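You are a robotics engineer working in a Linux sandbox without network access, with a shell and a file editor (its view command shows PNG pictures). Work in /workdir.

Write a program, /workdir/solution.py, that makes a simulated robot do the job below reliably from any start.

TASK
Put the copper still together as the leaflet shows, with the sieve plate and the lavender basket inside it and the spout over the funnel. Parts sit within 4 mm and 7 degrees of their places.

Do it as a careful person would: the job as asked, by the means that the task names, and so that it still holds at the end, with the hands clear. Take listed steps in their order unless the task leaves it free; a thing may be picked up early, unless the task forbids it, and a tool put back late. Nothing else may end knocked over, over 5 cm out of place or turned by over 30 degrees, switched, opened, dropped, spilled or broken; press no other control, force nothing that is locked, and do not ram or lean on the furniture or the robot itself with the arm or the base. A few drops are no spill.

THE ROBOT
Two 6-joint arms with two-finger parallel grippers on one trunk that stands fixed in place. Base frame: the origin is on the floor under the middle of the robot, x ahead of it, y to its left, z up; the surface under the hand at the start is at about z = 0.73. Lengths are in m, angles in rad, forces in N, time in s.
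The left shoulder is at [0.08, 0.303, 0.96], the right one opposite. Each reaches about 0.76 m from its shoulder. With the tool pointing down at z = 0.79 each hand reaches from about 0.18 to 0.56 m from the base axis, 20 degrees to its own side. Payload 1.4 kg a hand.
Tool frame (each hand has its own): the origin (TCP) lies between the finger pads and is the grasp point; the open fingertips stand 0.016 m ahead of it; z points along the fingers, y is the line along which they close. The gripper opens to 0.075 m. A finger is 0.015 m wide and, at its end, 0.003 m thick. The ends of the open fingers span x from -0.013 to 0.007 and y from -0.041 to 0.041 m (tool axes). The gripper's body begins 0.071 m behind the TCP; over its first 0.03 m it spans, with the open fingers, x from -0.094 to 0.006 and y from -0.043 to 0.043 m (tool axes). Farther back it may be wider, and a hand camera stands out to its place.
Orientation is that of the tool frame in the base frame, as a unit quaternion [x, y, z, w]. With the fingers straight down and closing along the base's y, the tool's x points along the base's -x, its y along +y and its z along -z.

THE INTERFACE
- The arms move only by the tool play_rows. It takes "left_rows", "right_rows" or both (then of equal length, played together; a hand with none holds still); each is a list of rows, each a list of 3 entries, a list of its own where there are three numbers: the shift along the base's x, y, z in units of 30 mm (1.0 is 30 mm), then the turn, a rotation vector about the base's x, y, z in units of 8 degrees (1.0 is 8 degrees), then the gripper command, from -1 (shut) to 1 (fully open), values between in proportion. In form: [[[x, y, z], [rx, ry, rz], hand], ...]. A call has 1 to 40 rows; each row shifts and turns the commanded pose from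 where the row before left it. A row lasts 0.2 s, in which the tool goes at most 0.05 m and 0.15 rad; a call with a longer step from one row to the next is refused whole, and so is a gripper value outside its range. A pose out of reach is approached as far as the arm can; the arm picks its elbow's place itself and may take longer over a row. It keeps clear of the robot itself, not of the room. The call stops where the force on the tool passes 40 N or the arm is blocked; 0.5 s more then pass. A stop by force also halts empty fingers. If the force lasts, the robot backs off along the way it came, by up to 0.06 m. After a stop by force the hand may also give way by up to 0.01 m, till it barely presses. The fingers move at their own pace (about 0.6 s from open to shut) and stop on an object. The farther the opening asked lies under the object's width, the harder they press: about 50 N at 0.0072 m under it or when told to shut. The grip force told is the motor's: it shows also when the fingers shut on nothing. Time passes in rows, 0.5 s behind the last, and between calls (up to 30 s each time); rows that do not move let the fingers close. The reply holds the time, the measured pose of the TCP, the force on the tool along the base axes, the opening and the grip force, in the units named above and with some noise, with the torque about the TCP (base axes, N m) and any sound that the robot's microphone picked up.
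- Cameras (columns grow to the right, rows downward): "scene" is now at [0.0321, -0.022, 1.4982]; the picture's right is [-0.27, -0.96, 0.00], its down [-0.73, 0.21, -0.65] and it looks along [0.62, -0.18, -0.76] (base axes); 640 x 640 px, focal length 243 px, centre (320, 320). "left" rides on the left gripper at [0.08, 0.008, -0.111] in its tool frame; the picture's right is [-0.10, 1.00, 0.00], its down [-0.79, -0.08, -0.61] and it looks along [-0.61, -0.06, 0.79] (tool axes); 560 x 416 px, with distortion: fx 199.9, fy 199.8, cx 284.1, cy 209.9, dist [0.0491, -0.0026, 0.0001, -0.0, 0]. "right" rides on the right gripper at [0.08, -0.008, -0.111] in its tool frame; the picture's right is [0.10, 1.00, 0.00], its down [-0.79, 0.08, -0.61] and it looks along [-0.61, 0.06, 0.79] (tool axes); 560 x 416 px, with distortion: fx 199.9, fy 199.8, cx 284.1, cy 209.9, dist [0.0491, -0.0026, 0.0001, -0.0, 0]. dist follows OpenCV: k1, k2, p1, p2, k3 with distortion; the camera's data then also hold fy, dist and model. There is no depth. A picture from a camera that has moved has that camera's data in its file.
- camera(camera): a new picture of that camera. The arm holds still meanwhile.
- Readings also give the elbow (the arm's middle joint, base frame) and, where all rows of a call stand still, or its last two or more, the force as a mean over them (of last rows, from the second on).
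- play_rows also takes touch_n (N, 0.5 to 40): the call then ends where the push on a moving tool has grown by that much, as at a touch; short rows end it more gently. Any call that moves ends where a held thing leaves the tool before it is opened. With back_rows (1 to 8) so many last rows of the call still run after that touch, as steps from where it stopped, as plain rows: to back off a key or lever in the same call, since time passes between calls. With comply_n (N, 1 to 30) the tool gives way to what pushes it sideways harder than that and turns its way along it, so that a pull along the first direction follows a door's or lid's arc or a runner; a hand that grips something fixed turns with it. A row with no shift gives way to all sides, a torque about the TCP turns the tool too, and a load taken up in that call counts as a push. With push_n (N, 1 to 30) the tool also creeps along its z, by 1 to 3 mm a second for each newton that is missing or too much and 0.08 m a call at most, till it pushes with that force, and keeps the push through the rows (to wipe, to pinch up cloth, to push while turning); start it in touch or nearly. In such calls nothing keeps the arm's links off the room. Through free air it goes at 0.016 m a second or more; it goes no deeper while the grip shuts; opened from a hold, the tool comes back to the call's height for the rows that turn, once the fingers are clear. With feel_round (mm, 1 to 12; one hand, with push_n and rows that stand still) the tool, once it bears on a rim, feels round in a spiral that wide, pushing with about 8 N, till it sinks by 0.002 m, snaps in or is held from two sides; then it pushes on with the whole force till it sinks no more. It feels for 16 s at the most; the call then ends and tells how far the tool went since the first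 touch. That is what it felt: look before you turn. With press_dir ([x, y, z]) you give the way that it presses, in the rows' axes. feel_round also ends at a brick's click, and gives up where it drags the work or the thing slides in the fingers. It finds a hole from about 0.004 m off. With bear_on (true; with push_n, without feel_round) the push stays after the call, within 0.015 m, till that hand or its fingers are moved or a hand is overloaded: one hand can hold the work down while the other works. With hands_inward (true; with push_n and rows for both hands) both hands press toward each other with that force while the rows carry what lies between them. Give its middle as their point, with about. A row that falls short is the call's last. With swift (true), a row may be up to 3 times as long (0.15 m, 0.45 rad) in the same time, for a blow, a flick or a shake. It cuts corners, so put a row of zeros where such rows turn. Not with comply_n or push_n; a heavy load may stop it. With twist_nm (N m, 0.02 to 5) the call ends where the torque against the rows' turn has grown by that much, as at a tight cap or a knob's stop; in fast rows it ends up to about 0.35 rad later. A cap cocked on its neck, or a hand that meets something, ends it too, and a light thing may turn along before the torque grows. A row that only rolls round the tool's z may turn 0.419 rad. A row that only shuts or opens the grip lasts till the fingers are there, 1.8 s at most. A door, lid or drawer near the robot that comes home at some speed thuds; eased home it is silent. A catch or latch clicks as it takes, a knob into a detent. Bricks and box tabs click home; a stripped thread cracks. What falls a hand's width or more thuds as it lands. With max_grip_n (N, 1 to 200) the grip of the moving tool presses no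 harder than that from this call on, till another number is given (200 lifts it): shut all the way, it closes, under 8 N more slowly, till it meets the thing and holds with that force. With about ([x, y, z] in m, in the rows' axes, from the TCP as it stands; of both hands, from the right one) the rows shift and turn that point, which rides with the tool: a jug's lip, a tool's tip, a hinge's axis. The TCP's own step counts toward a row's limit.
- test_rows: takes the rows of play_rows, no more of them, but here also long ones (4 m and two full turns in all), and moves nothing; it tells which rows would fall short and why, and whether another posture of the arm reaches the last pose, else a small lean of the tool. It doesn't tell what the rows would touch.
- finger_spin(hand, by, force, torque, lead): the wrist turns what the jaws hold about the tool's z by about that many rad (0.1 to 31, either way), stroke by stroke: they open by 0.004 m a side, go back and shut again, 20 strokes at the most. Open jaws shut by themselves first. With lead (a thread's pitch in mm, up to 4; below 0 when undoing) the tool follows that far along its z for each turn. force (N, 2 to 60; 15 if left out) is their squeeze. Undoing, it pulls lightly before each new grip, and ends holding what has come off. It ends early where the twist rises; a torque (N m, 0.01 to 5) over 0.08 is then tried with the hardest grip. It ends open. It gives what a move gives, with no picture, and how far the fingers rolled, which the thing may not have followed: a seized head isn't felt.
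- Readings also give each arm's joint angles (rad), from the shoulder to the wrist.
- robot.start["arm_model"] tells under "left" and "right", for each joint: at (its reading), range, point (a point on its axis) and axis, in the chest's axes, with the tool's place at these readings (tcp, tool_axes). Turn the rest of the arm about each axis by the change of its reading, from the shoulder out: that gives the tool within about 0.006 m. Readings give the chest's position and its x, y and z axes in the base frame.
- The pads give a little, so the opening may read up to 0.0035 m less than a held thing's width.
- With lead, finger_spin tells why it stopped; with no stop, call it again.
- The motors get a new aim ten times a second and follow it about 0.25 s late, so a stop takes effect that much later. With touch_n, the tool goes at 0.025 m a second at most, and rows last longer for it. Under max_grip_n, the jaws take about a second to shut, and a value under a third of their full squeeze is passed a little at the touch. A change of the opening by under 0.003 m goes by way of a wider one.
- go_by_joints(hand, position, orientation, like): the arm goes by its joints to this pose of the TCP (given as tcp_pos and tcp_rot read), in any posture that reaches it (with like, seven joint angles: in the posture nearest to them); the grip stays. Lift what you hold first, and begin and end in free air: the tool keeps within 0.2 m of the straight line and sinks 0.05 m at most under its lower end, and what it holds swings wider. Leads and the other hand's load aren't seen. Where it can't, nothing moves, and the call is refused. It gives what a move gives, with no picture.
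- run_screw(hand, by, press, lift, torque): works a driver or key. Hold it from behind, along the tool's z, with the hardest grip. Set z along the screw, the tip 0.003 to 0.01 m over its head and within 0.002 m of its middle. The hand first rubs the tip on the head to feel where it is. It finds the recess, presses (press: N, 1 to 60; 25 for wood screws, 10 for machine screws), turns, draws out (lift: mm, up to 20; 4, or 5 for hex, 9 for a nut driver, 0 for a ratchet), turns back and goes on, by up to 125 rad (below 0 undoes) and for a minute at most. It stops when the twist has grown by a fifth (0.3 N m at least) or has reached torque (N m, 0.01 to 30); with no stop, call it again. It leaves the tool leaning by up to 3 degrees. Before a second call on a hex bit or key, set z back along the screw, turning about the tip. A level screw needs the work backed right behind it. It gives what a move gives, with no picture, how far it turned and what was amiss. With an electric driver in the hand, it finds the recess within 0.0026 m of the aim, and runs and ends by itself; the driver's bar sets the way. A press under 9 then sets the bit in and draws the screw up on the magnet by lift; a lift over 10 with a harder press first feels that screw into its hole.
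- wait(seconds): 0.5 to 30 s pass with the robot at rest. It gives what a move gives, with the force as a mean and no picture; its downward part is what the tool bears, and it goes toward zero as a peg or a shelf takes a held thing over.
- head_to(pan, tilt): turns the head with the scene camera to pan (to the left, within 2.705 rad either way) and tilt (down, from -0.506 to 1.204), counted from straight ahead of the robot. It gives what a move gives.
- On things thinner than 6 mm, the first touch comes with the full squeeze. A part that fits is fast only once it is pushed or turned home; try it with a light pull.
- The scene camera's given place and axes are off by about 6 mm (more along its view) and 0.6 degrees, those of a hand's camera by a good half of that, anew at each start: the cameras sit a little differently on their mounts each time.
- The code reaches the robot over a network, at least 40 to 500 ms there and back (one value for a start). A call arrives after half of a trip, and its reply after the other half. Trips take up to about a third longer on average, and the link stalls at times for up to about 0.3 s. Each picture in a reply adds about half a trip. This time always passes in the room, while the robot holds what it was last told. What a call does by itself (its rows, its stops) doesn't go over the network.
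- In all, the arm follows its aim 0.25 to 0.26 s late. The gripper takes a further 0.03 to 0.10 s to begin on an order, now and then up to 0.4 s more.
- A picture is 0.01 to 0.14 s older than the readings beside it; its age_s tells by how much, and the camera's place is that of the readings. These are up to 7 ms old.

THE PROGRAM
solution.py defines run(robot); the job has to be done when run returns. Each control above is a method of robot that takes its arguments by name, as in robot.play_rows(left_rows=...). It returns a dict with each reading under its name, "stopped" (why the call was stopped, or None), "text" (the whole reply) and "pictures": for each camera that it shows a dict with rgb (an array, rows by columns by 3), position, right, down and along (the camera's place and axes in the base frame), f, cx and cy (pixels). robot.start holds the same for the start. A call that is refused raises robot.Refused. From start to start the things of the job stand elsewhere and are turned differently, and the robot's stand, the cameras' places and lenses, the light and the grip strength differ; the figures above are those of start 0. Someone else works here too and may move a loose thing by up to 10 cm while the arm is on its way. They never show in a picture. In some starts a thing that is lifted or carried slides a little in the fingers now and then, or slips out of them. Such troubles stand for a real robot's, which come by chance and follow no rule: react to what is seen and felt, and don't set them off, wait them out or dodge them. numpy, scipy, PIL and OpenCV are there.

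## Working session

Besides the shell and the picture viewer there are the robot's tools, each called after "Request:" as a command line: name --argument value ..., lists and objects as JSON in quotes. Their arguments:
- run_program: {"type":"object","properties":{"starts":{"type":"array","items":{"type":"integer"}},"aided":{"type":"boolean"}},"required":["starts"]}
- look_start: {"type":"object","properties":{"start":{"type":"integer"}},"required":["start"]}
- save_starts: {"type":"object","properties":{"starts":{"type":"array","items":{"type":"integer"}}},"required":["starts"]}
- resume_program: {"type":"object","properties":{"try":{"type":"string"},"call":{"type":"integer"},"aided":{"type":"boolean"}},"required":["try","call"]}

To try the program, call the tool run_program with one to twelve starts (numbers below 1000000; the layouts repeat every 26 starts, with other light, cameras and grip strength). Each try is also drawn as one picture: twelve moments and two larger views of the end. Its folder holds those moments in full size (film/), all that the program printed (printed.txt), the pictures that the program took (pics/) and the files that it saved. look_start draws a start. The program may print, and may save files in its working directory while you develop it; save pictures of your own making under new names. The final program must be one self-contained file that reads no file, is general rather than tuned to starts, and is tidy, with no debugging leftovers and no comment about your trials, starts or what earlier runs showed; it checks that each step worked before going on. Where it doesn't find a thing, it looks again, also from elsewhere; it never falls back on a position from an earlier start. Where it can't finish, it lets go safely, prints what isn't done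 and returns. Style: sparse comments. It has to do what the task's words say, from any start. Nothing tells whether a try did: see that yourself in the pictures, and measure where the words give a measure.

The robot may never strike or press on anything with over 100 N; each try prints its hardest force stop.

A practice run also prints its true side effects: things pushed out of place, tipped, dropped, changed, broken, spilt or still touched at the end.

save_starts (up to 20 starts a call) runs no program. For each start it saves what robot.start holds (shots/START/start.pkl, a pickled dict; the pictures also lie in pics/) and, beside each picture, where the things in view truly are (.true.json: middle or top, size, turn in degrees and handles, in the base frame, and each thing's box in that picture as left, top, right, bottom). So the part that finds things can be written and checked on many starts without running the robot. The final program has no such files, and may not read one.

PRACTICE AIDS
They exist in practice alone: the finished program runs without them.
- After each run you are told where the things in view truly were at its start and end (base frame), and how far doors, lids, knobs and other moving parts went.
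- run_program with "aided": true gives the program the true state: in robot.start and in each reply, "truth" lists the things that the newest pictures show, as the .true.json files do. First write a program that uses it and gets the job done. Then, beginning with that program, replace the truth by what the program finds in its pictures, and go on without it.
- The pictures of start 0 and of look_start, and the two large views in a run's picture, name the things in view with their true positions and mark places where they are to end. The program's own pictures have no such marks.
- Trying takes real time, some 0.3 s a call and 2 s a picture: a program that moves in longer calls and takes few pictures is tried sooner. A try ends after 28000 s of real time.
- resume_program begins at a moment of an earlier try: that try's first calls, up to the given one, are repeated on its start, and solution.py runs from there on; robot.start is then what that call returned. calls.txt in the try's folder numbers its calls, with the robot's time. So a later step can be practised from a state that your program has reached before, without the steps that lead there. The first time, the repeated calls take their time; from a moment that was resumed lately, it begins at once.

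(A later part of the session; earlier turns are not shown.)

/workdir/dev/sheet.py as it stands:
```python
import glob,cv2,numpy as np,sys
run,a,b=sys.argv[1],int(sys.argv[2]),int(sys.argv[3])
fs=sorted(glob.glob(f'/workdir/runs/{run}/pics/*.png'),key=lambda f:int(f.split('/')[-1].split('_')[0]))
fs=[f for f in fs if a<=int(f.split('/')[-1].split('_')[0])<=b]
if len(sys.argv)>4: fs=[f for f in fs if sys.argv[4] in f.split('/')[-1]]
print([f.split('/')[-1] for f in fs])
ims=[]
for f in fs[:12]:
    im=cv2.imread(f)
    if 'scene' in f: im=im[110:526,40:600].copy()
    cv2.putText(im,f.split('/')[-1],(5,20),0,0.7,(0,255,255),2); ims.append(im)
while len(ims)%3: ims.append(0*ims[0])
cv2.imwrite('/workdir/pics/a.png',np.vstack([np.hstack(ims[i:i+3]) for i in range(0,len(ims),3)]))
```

View /workdir/pics/a.png

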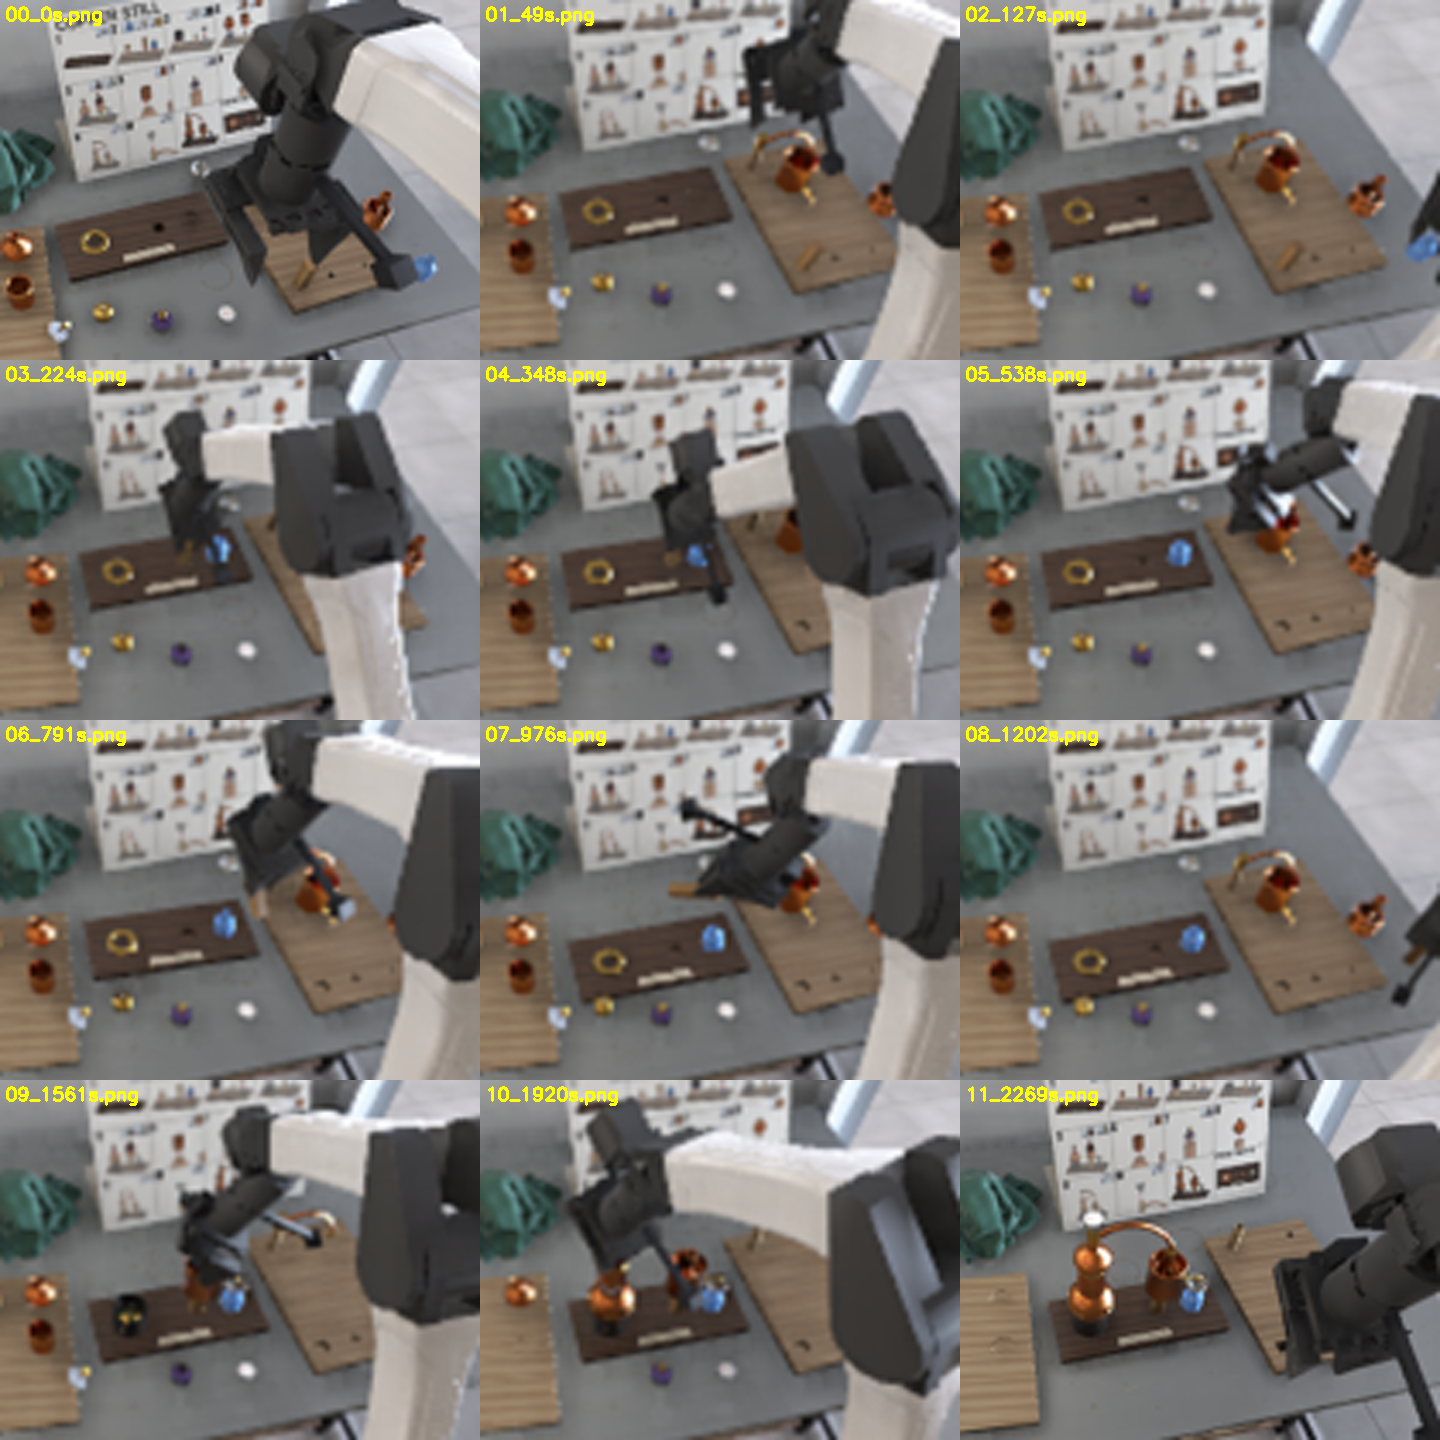

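```bash
cd /workdir; python dev/sheet.py 031_start78 148 291; cp pics/a.png pics/b.png; python dev/sheet.py 031_start78 302 331;  cp pics/a.png pics/c.png; python dev/sheet.py 031_start78 333 385; awk '{print}' runs/031_start78/calls.txt | sed -n '250,530p' | awk '{printf "%s:%s%s ", $1,$2,substr($4,1,1)}'
```

```text
['148_right.png', '152_right.png', '155_right.png', '157_right.png', '161_right.png', '180_right.png', '185_right.png', '204_right.png', '210_right.png', '228_right.png', '233_right.png', '250_right.png', '257_right.png', '274_right.png', '280_right.png', '289_right.png', '291_right.png']
['302_right.png', '304_right.png', '306_right.png', '308_right.png', '311_right.png', '313_right.png', '315_right.png', '317_right.png', '319_right.png', '321_right.png', '324_right.png', '326_right.png', '328_right.png', '331_right.png']
['333_right.png', '335_right.png', '340_right.png', '344_right.png', '347_right.png', '349_right.png', '358_right.png', '360_right.png', '362_right.png', '365_right.png', '367_right.png', '372_right.png', '377_right.png', '379_right.png', '382_right.png', '385_right.png']
250:491.7p 251:492.2c 252:494.5p 253:495.0c 254:497.0p 255:498.7p 256:500.4p 257:502.2p 258:503.9p 259:505.7p 260:507.3p 261:509.5p 262:512.3p 263:512.7c 264:519.0p 265:519.4c 266:524.3p 267:524.8c 268:529.8p 269:530.3c 270:538.3p 271:538.8c 272:543.4p 273:543.8c 274:546.5p 275:546.9c 276:552.6p 277:553.1c 278:557.8p 279:558.2c 280:565.1p 281:565.6c 282:570.2p 283:570.6c 284:576.9p 285:577.3c 286:582.0p 287:582.5c 288:602.7p 289:603.1c 290:608.8p 291:609.2c 292:615.3p 293:615.8c 294:618.0p 295:619.8p 296:621.5p 297:623.0p 298:623.4c 299:625.7p 300:628.3p 301:630.3p 302:630.8c 303:636.1p 304:636.5c 305:638.7p 306:639.1c 307:641.3p 308:643.0p 309:644.7p 310:646.5p 311:648.2p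 312:649.8p 313:652.0p 314:654.3p 315:654.8c 316:660.7p 317:661.1c 318:668.3p 319:668.8c 320:674.0p 321:674.4c 322:680.8p 323:681.2c 324:683.7p 325:685.5p 326:687.2p 327:689.0p 328:689.4c 329:691.6p 330:693.1p 331:695.9p 332:698.3p 333:698.7c 334:707.6p 335:708.1c 336:710.6p 337:711.0c 338:713.1p 339:714.8p 340:715.2c 341:717.3p 342:719.0p 343:720.8p 344:722.5p 345:724.2p 346:725.9p 347:727.4p 348:729.1p 349:730.8p 350:732.5p 351:734.3p 352:736.0p 353:738.0p 354:739.9p 355:740.3c 356:745.1p 357:745.6c 358:751.3p 359:751.7c 360:759.1p 361:759.5c 362:762.4p 363:762.8c 364:768.9p 365:769.3c 366:774.3p 367:774.7c 368:784.2p 369:784.6c 370:791.0p 371:791.4c 372:795.9p 373:796.2c 374:800.4p 375:800.9c 376:803.4p 377:803.8c 378:806.1p 379:807.9p 380:808.3c 381:810.4p 382:812.1p 383:813.8p 384:815.5p 385:817.4p 386:819.1p 387:820.7p 388:822.4p 389:824.1p 390:825.8p 391:827.5p 392:828.0c 393:830.5p 394:832.4p 395:832.8c 396:837.1p 397:837.5c 398:843.0p 399:843.5c 400:851.4p 401:851.8c 402:856.7p 403:857.1c 404:862.8p 405:863.4c 406:869.7p 407:870.1c 408:880.3p 409:880.7c 410:886.5p 411:886.9c 412:891.2p 413:891.8c 414:894.2p 415:894.6c 416:896.7p 417:898.4p 418:900.1p 419:900.6c 420:902.7p 421:904.4p 422:906.1p 423:907.9p 424:909.7p 425:911.4p 426:913.1p 427:914.9p 428:916.7p 429:918.5p 430:920.0p 431:921.5p 432:923.2p 433:924.9p 434:926.7p 435:928.5p 436:930.4p 437:932.4p 438:934.3p 439:936.0p 440:937.9p 441:939.6p 442:941.4p 443:941.8c 444:945.8p 445:946.3c 446:951.9p 447:952.3c 448:960.3p 449:960.7c 450:964.3p 451:964.8c 452:970.6p 453:971.0c 454:976.1p 455:976.5c 456:986.5p 457:987.0c 458:992.4p 459:993.0c 460:1000.4p 461:1000.9c 462:1006.7p 463:1007.2c 464:1013.2p 465:1013.6c 466:1019.2p 467:1019.6c 468:1022.5p 469:1023.1c 470:1028.1p 471:1028.6c 472:1036.4p 473:1036.9c 474:1046.3p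 475:1046.7c 476:1048.9p 477:1049.3c 478:1051.4p 479:1053.2p 480:1054.9p 481:1056.6p 482:1058.3p 483:1060.0p 484:1061.8p 485:1063.6p 486:1065.4p 487:1067.1p 488:1068.9p 489:1070.7p 490:1072.6p 491:1074.4p 492:1076.1p 493:1077.8p 494:1079.6p 495:1081.1p 496:1083.4p 497:1086.8p 498:1087.2c 499:1094.3p 500:1094.7c 501:1099.9p 502:1100.3c 503:1106.3p 504:1106.8c 505:1112.0p 506:1112.4c 507:1115.2p 508:1117.0p 509:1118.8p 510:1120.5p 511:1121.0c 512:1123.1p 513:1126.6p 514:1128.8p 515:1129.2c 516:1134.3p 517:1134.8c 518:1136.9p 519:1137.4c 520:1139.5p 521:1141.4p 522:1143.2p 523:1145.0p 524:1145.3c 525:1147.5p 526:1149.2p 527:1151.0p 528:1152.8p 529:1154.5p 530:1154.9c 
```

View /workdir/pics/b.png

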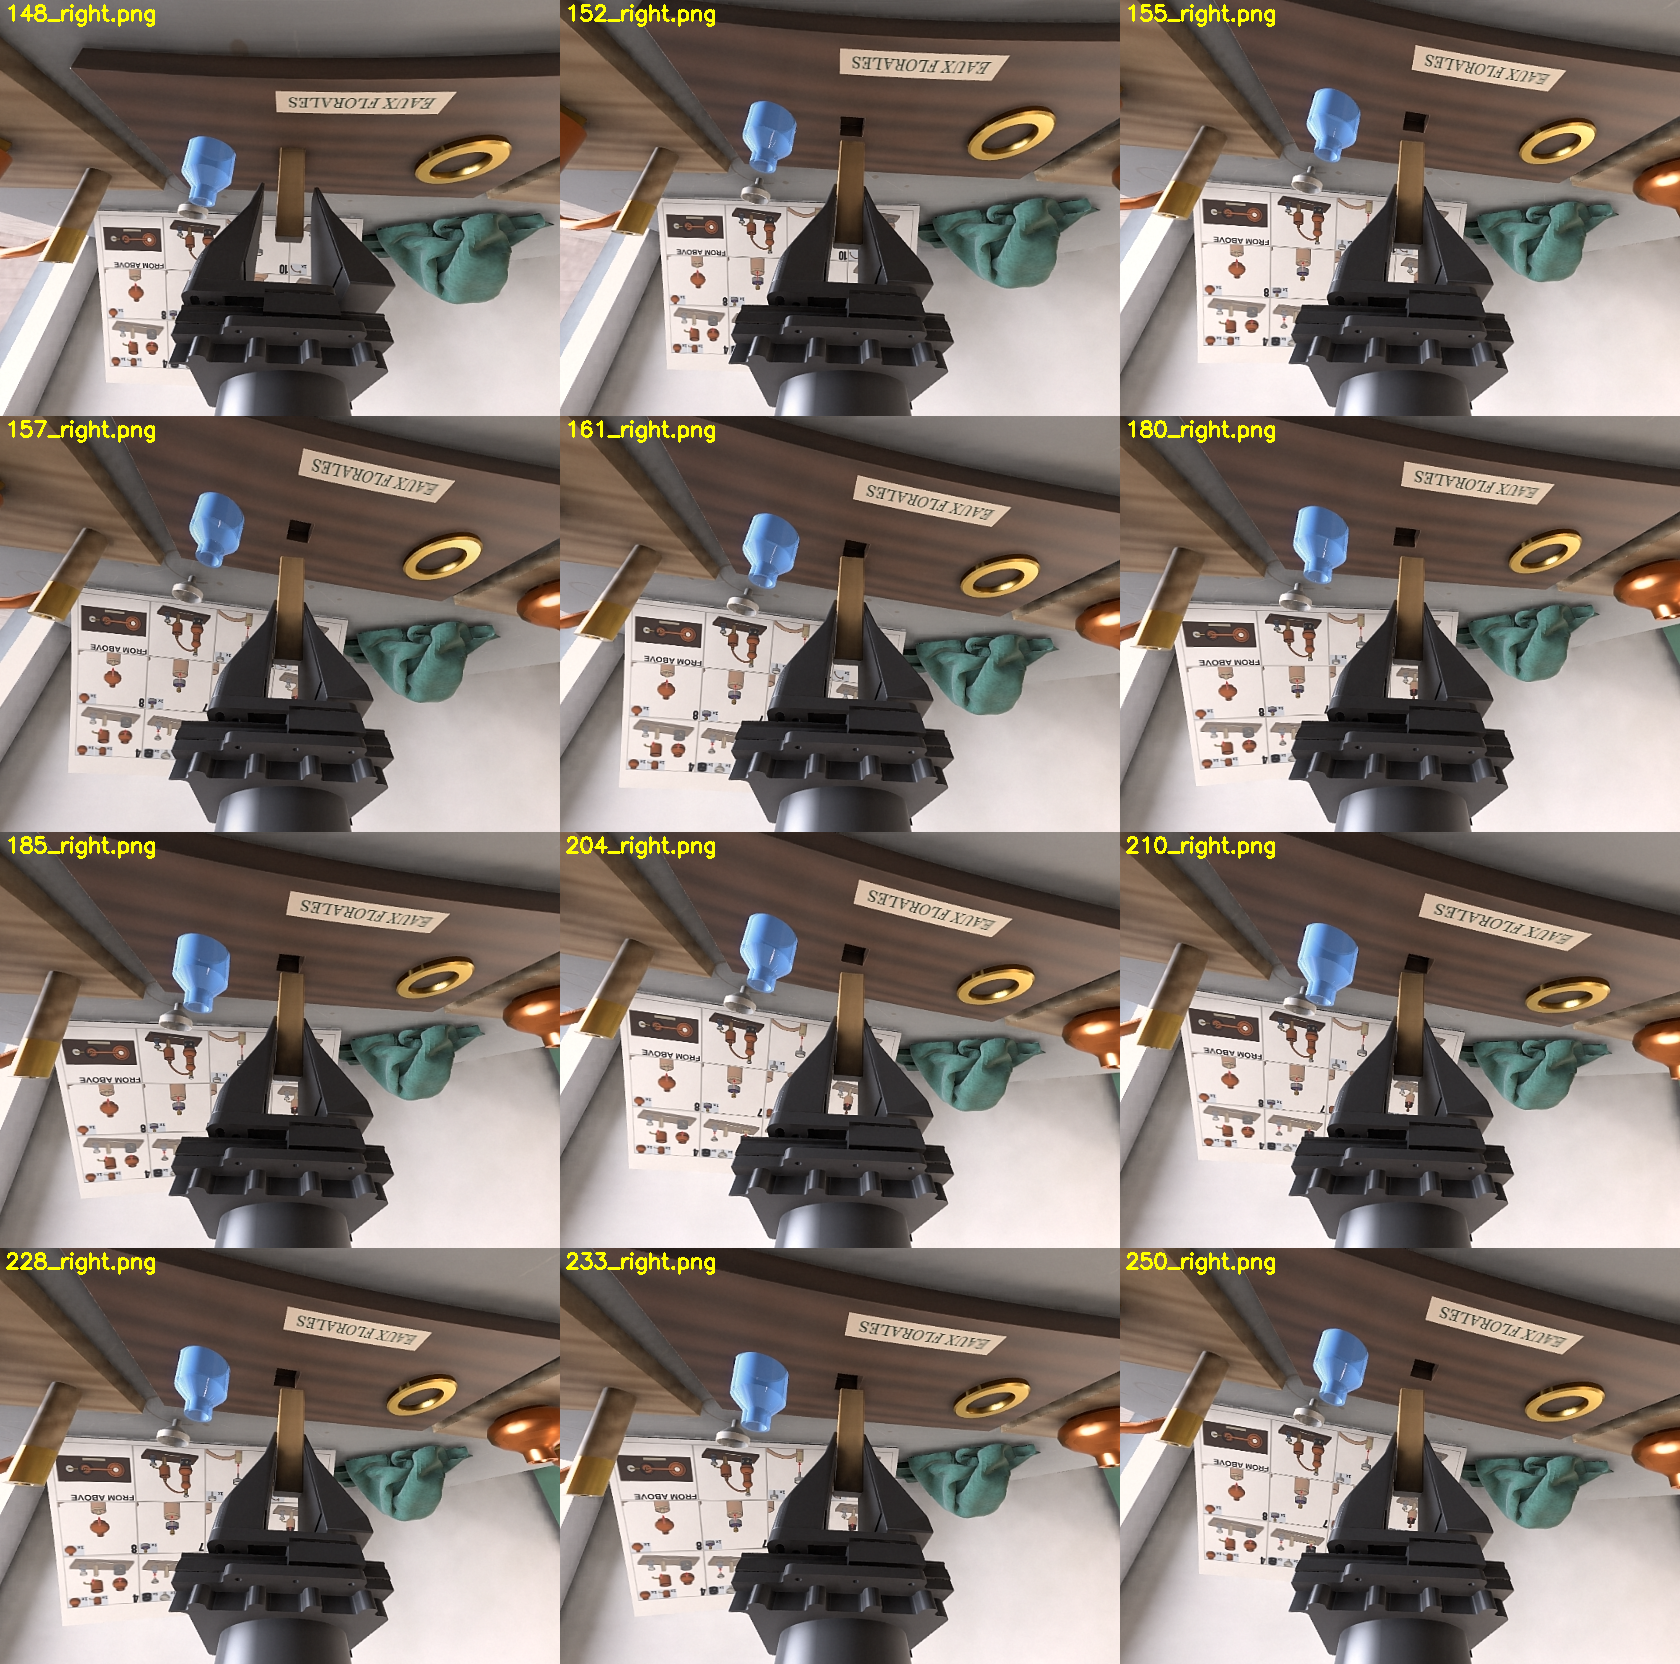

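```bash
cd /workdir; cp pics/a.png pics/d.png; python dev/sheet.py 031_start78 99 148; cp pics/a.png pics/b.png;python dev/sheet.py 031_start78 257 319; cp pics/a.png pics/c.png
```

```text
['099_right.png', '103_right.png', '106_right.png', '108_right.png', '113_right.png', '127_right.png', '131_right.png', '134_right.png', '136_right.png', '139_right.png', '141_right.png', '148_right.png']
['257_right.png', '274_right.png', '280_right.png', '289_right.png', '291_right.png', '302_right.png', '304_right.png', '306_right.png', '308_right.png', '311_right.png', '313_right.png', '315_right.png', '317_right.png', '319_right.png']
```

View /workdir/pics/b.png

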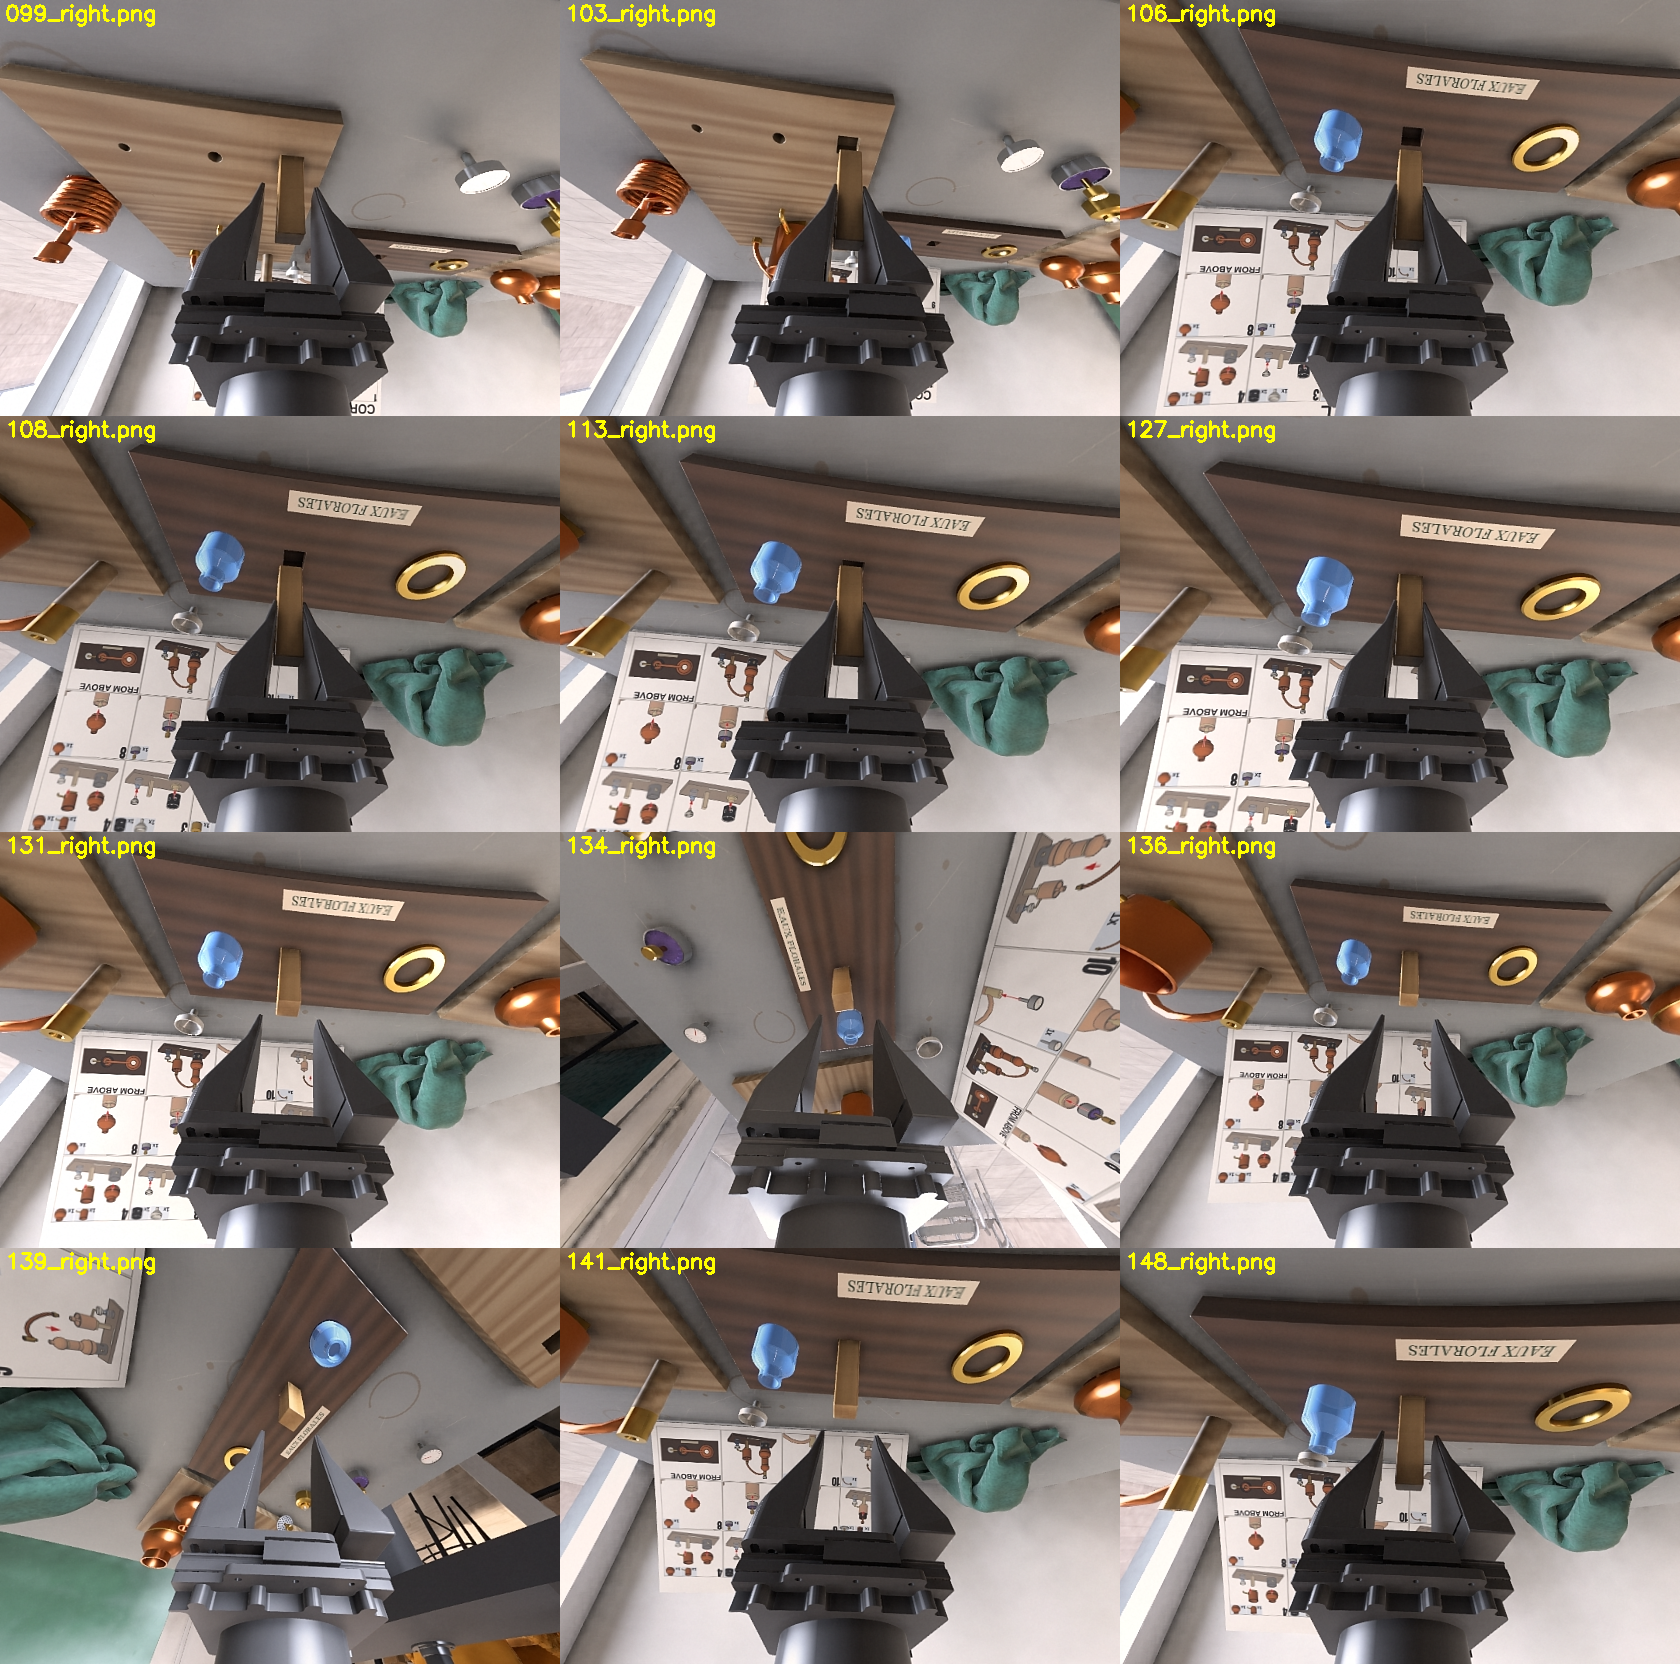

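View /workdir/pics/c.png

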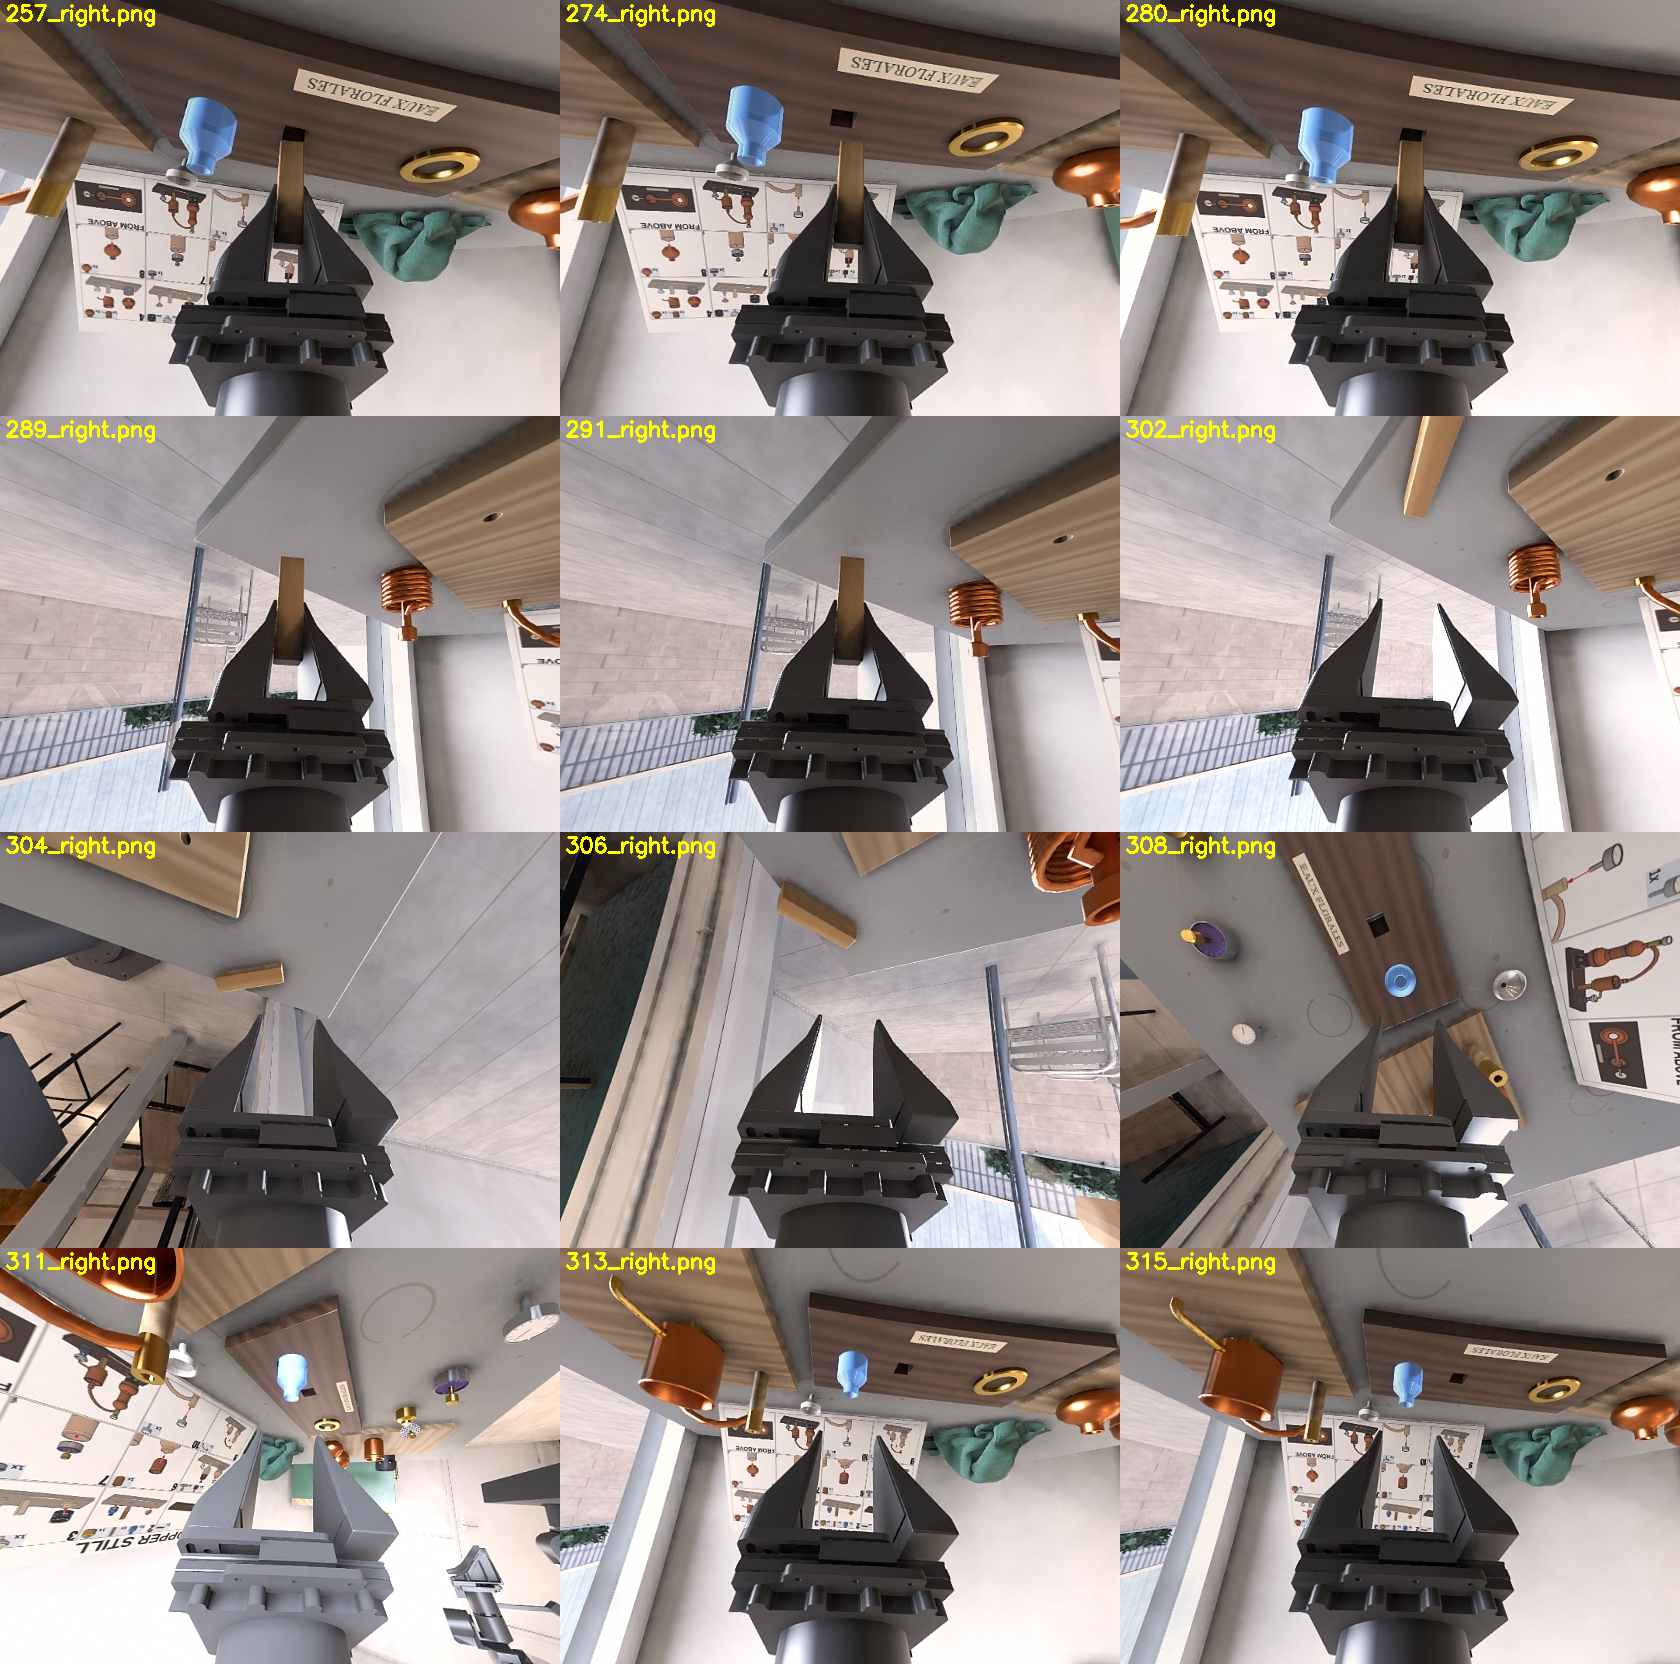

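```bash
cd /workdir; python dev/sheet.py 031_start78 340 402; cp pics/a.png pics/b.png;python dev/sheet.py 031_start78 418 464; cp pics/a.png pics/c.png; python - <<'E'
import cv2
for f in 'bc':
    i=cv2.imread(f'/workdir/pics/{f}.png');cv2.imwrite(f'/workdir/pics/{f}.png',cv2.resize(i,None,fx=.75,fy=.75,interpolation=cv2.INTER_AREA))
E
```

```text
['340_right.png', '344_right.png', '347_right.png', '349_right.png', '358_right.png', '360_right.png', '362_right.png', '365_right.png', '367_right.png', '372_right.png', '377_right.png', '379_right.png', '382_right.png', '385_right.png', '400_right.png', '402_right.png']
['418_right.png', '420_right.png', '422_right.png', '424_right.png', '427_right.png', '439_right.png', '442_right.png', '445_right.png', '447_right.png', '449_right.png', '451_right.png', '453_right.png', '455_right.png', '458_right.png', '460_right.png', '462_right.png', '464_right.png']
```

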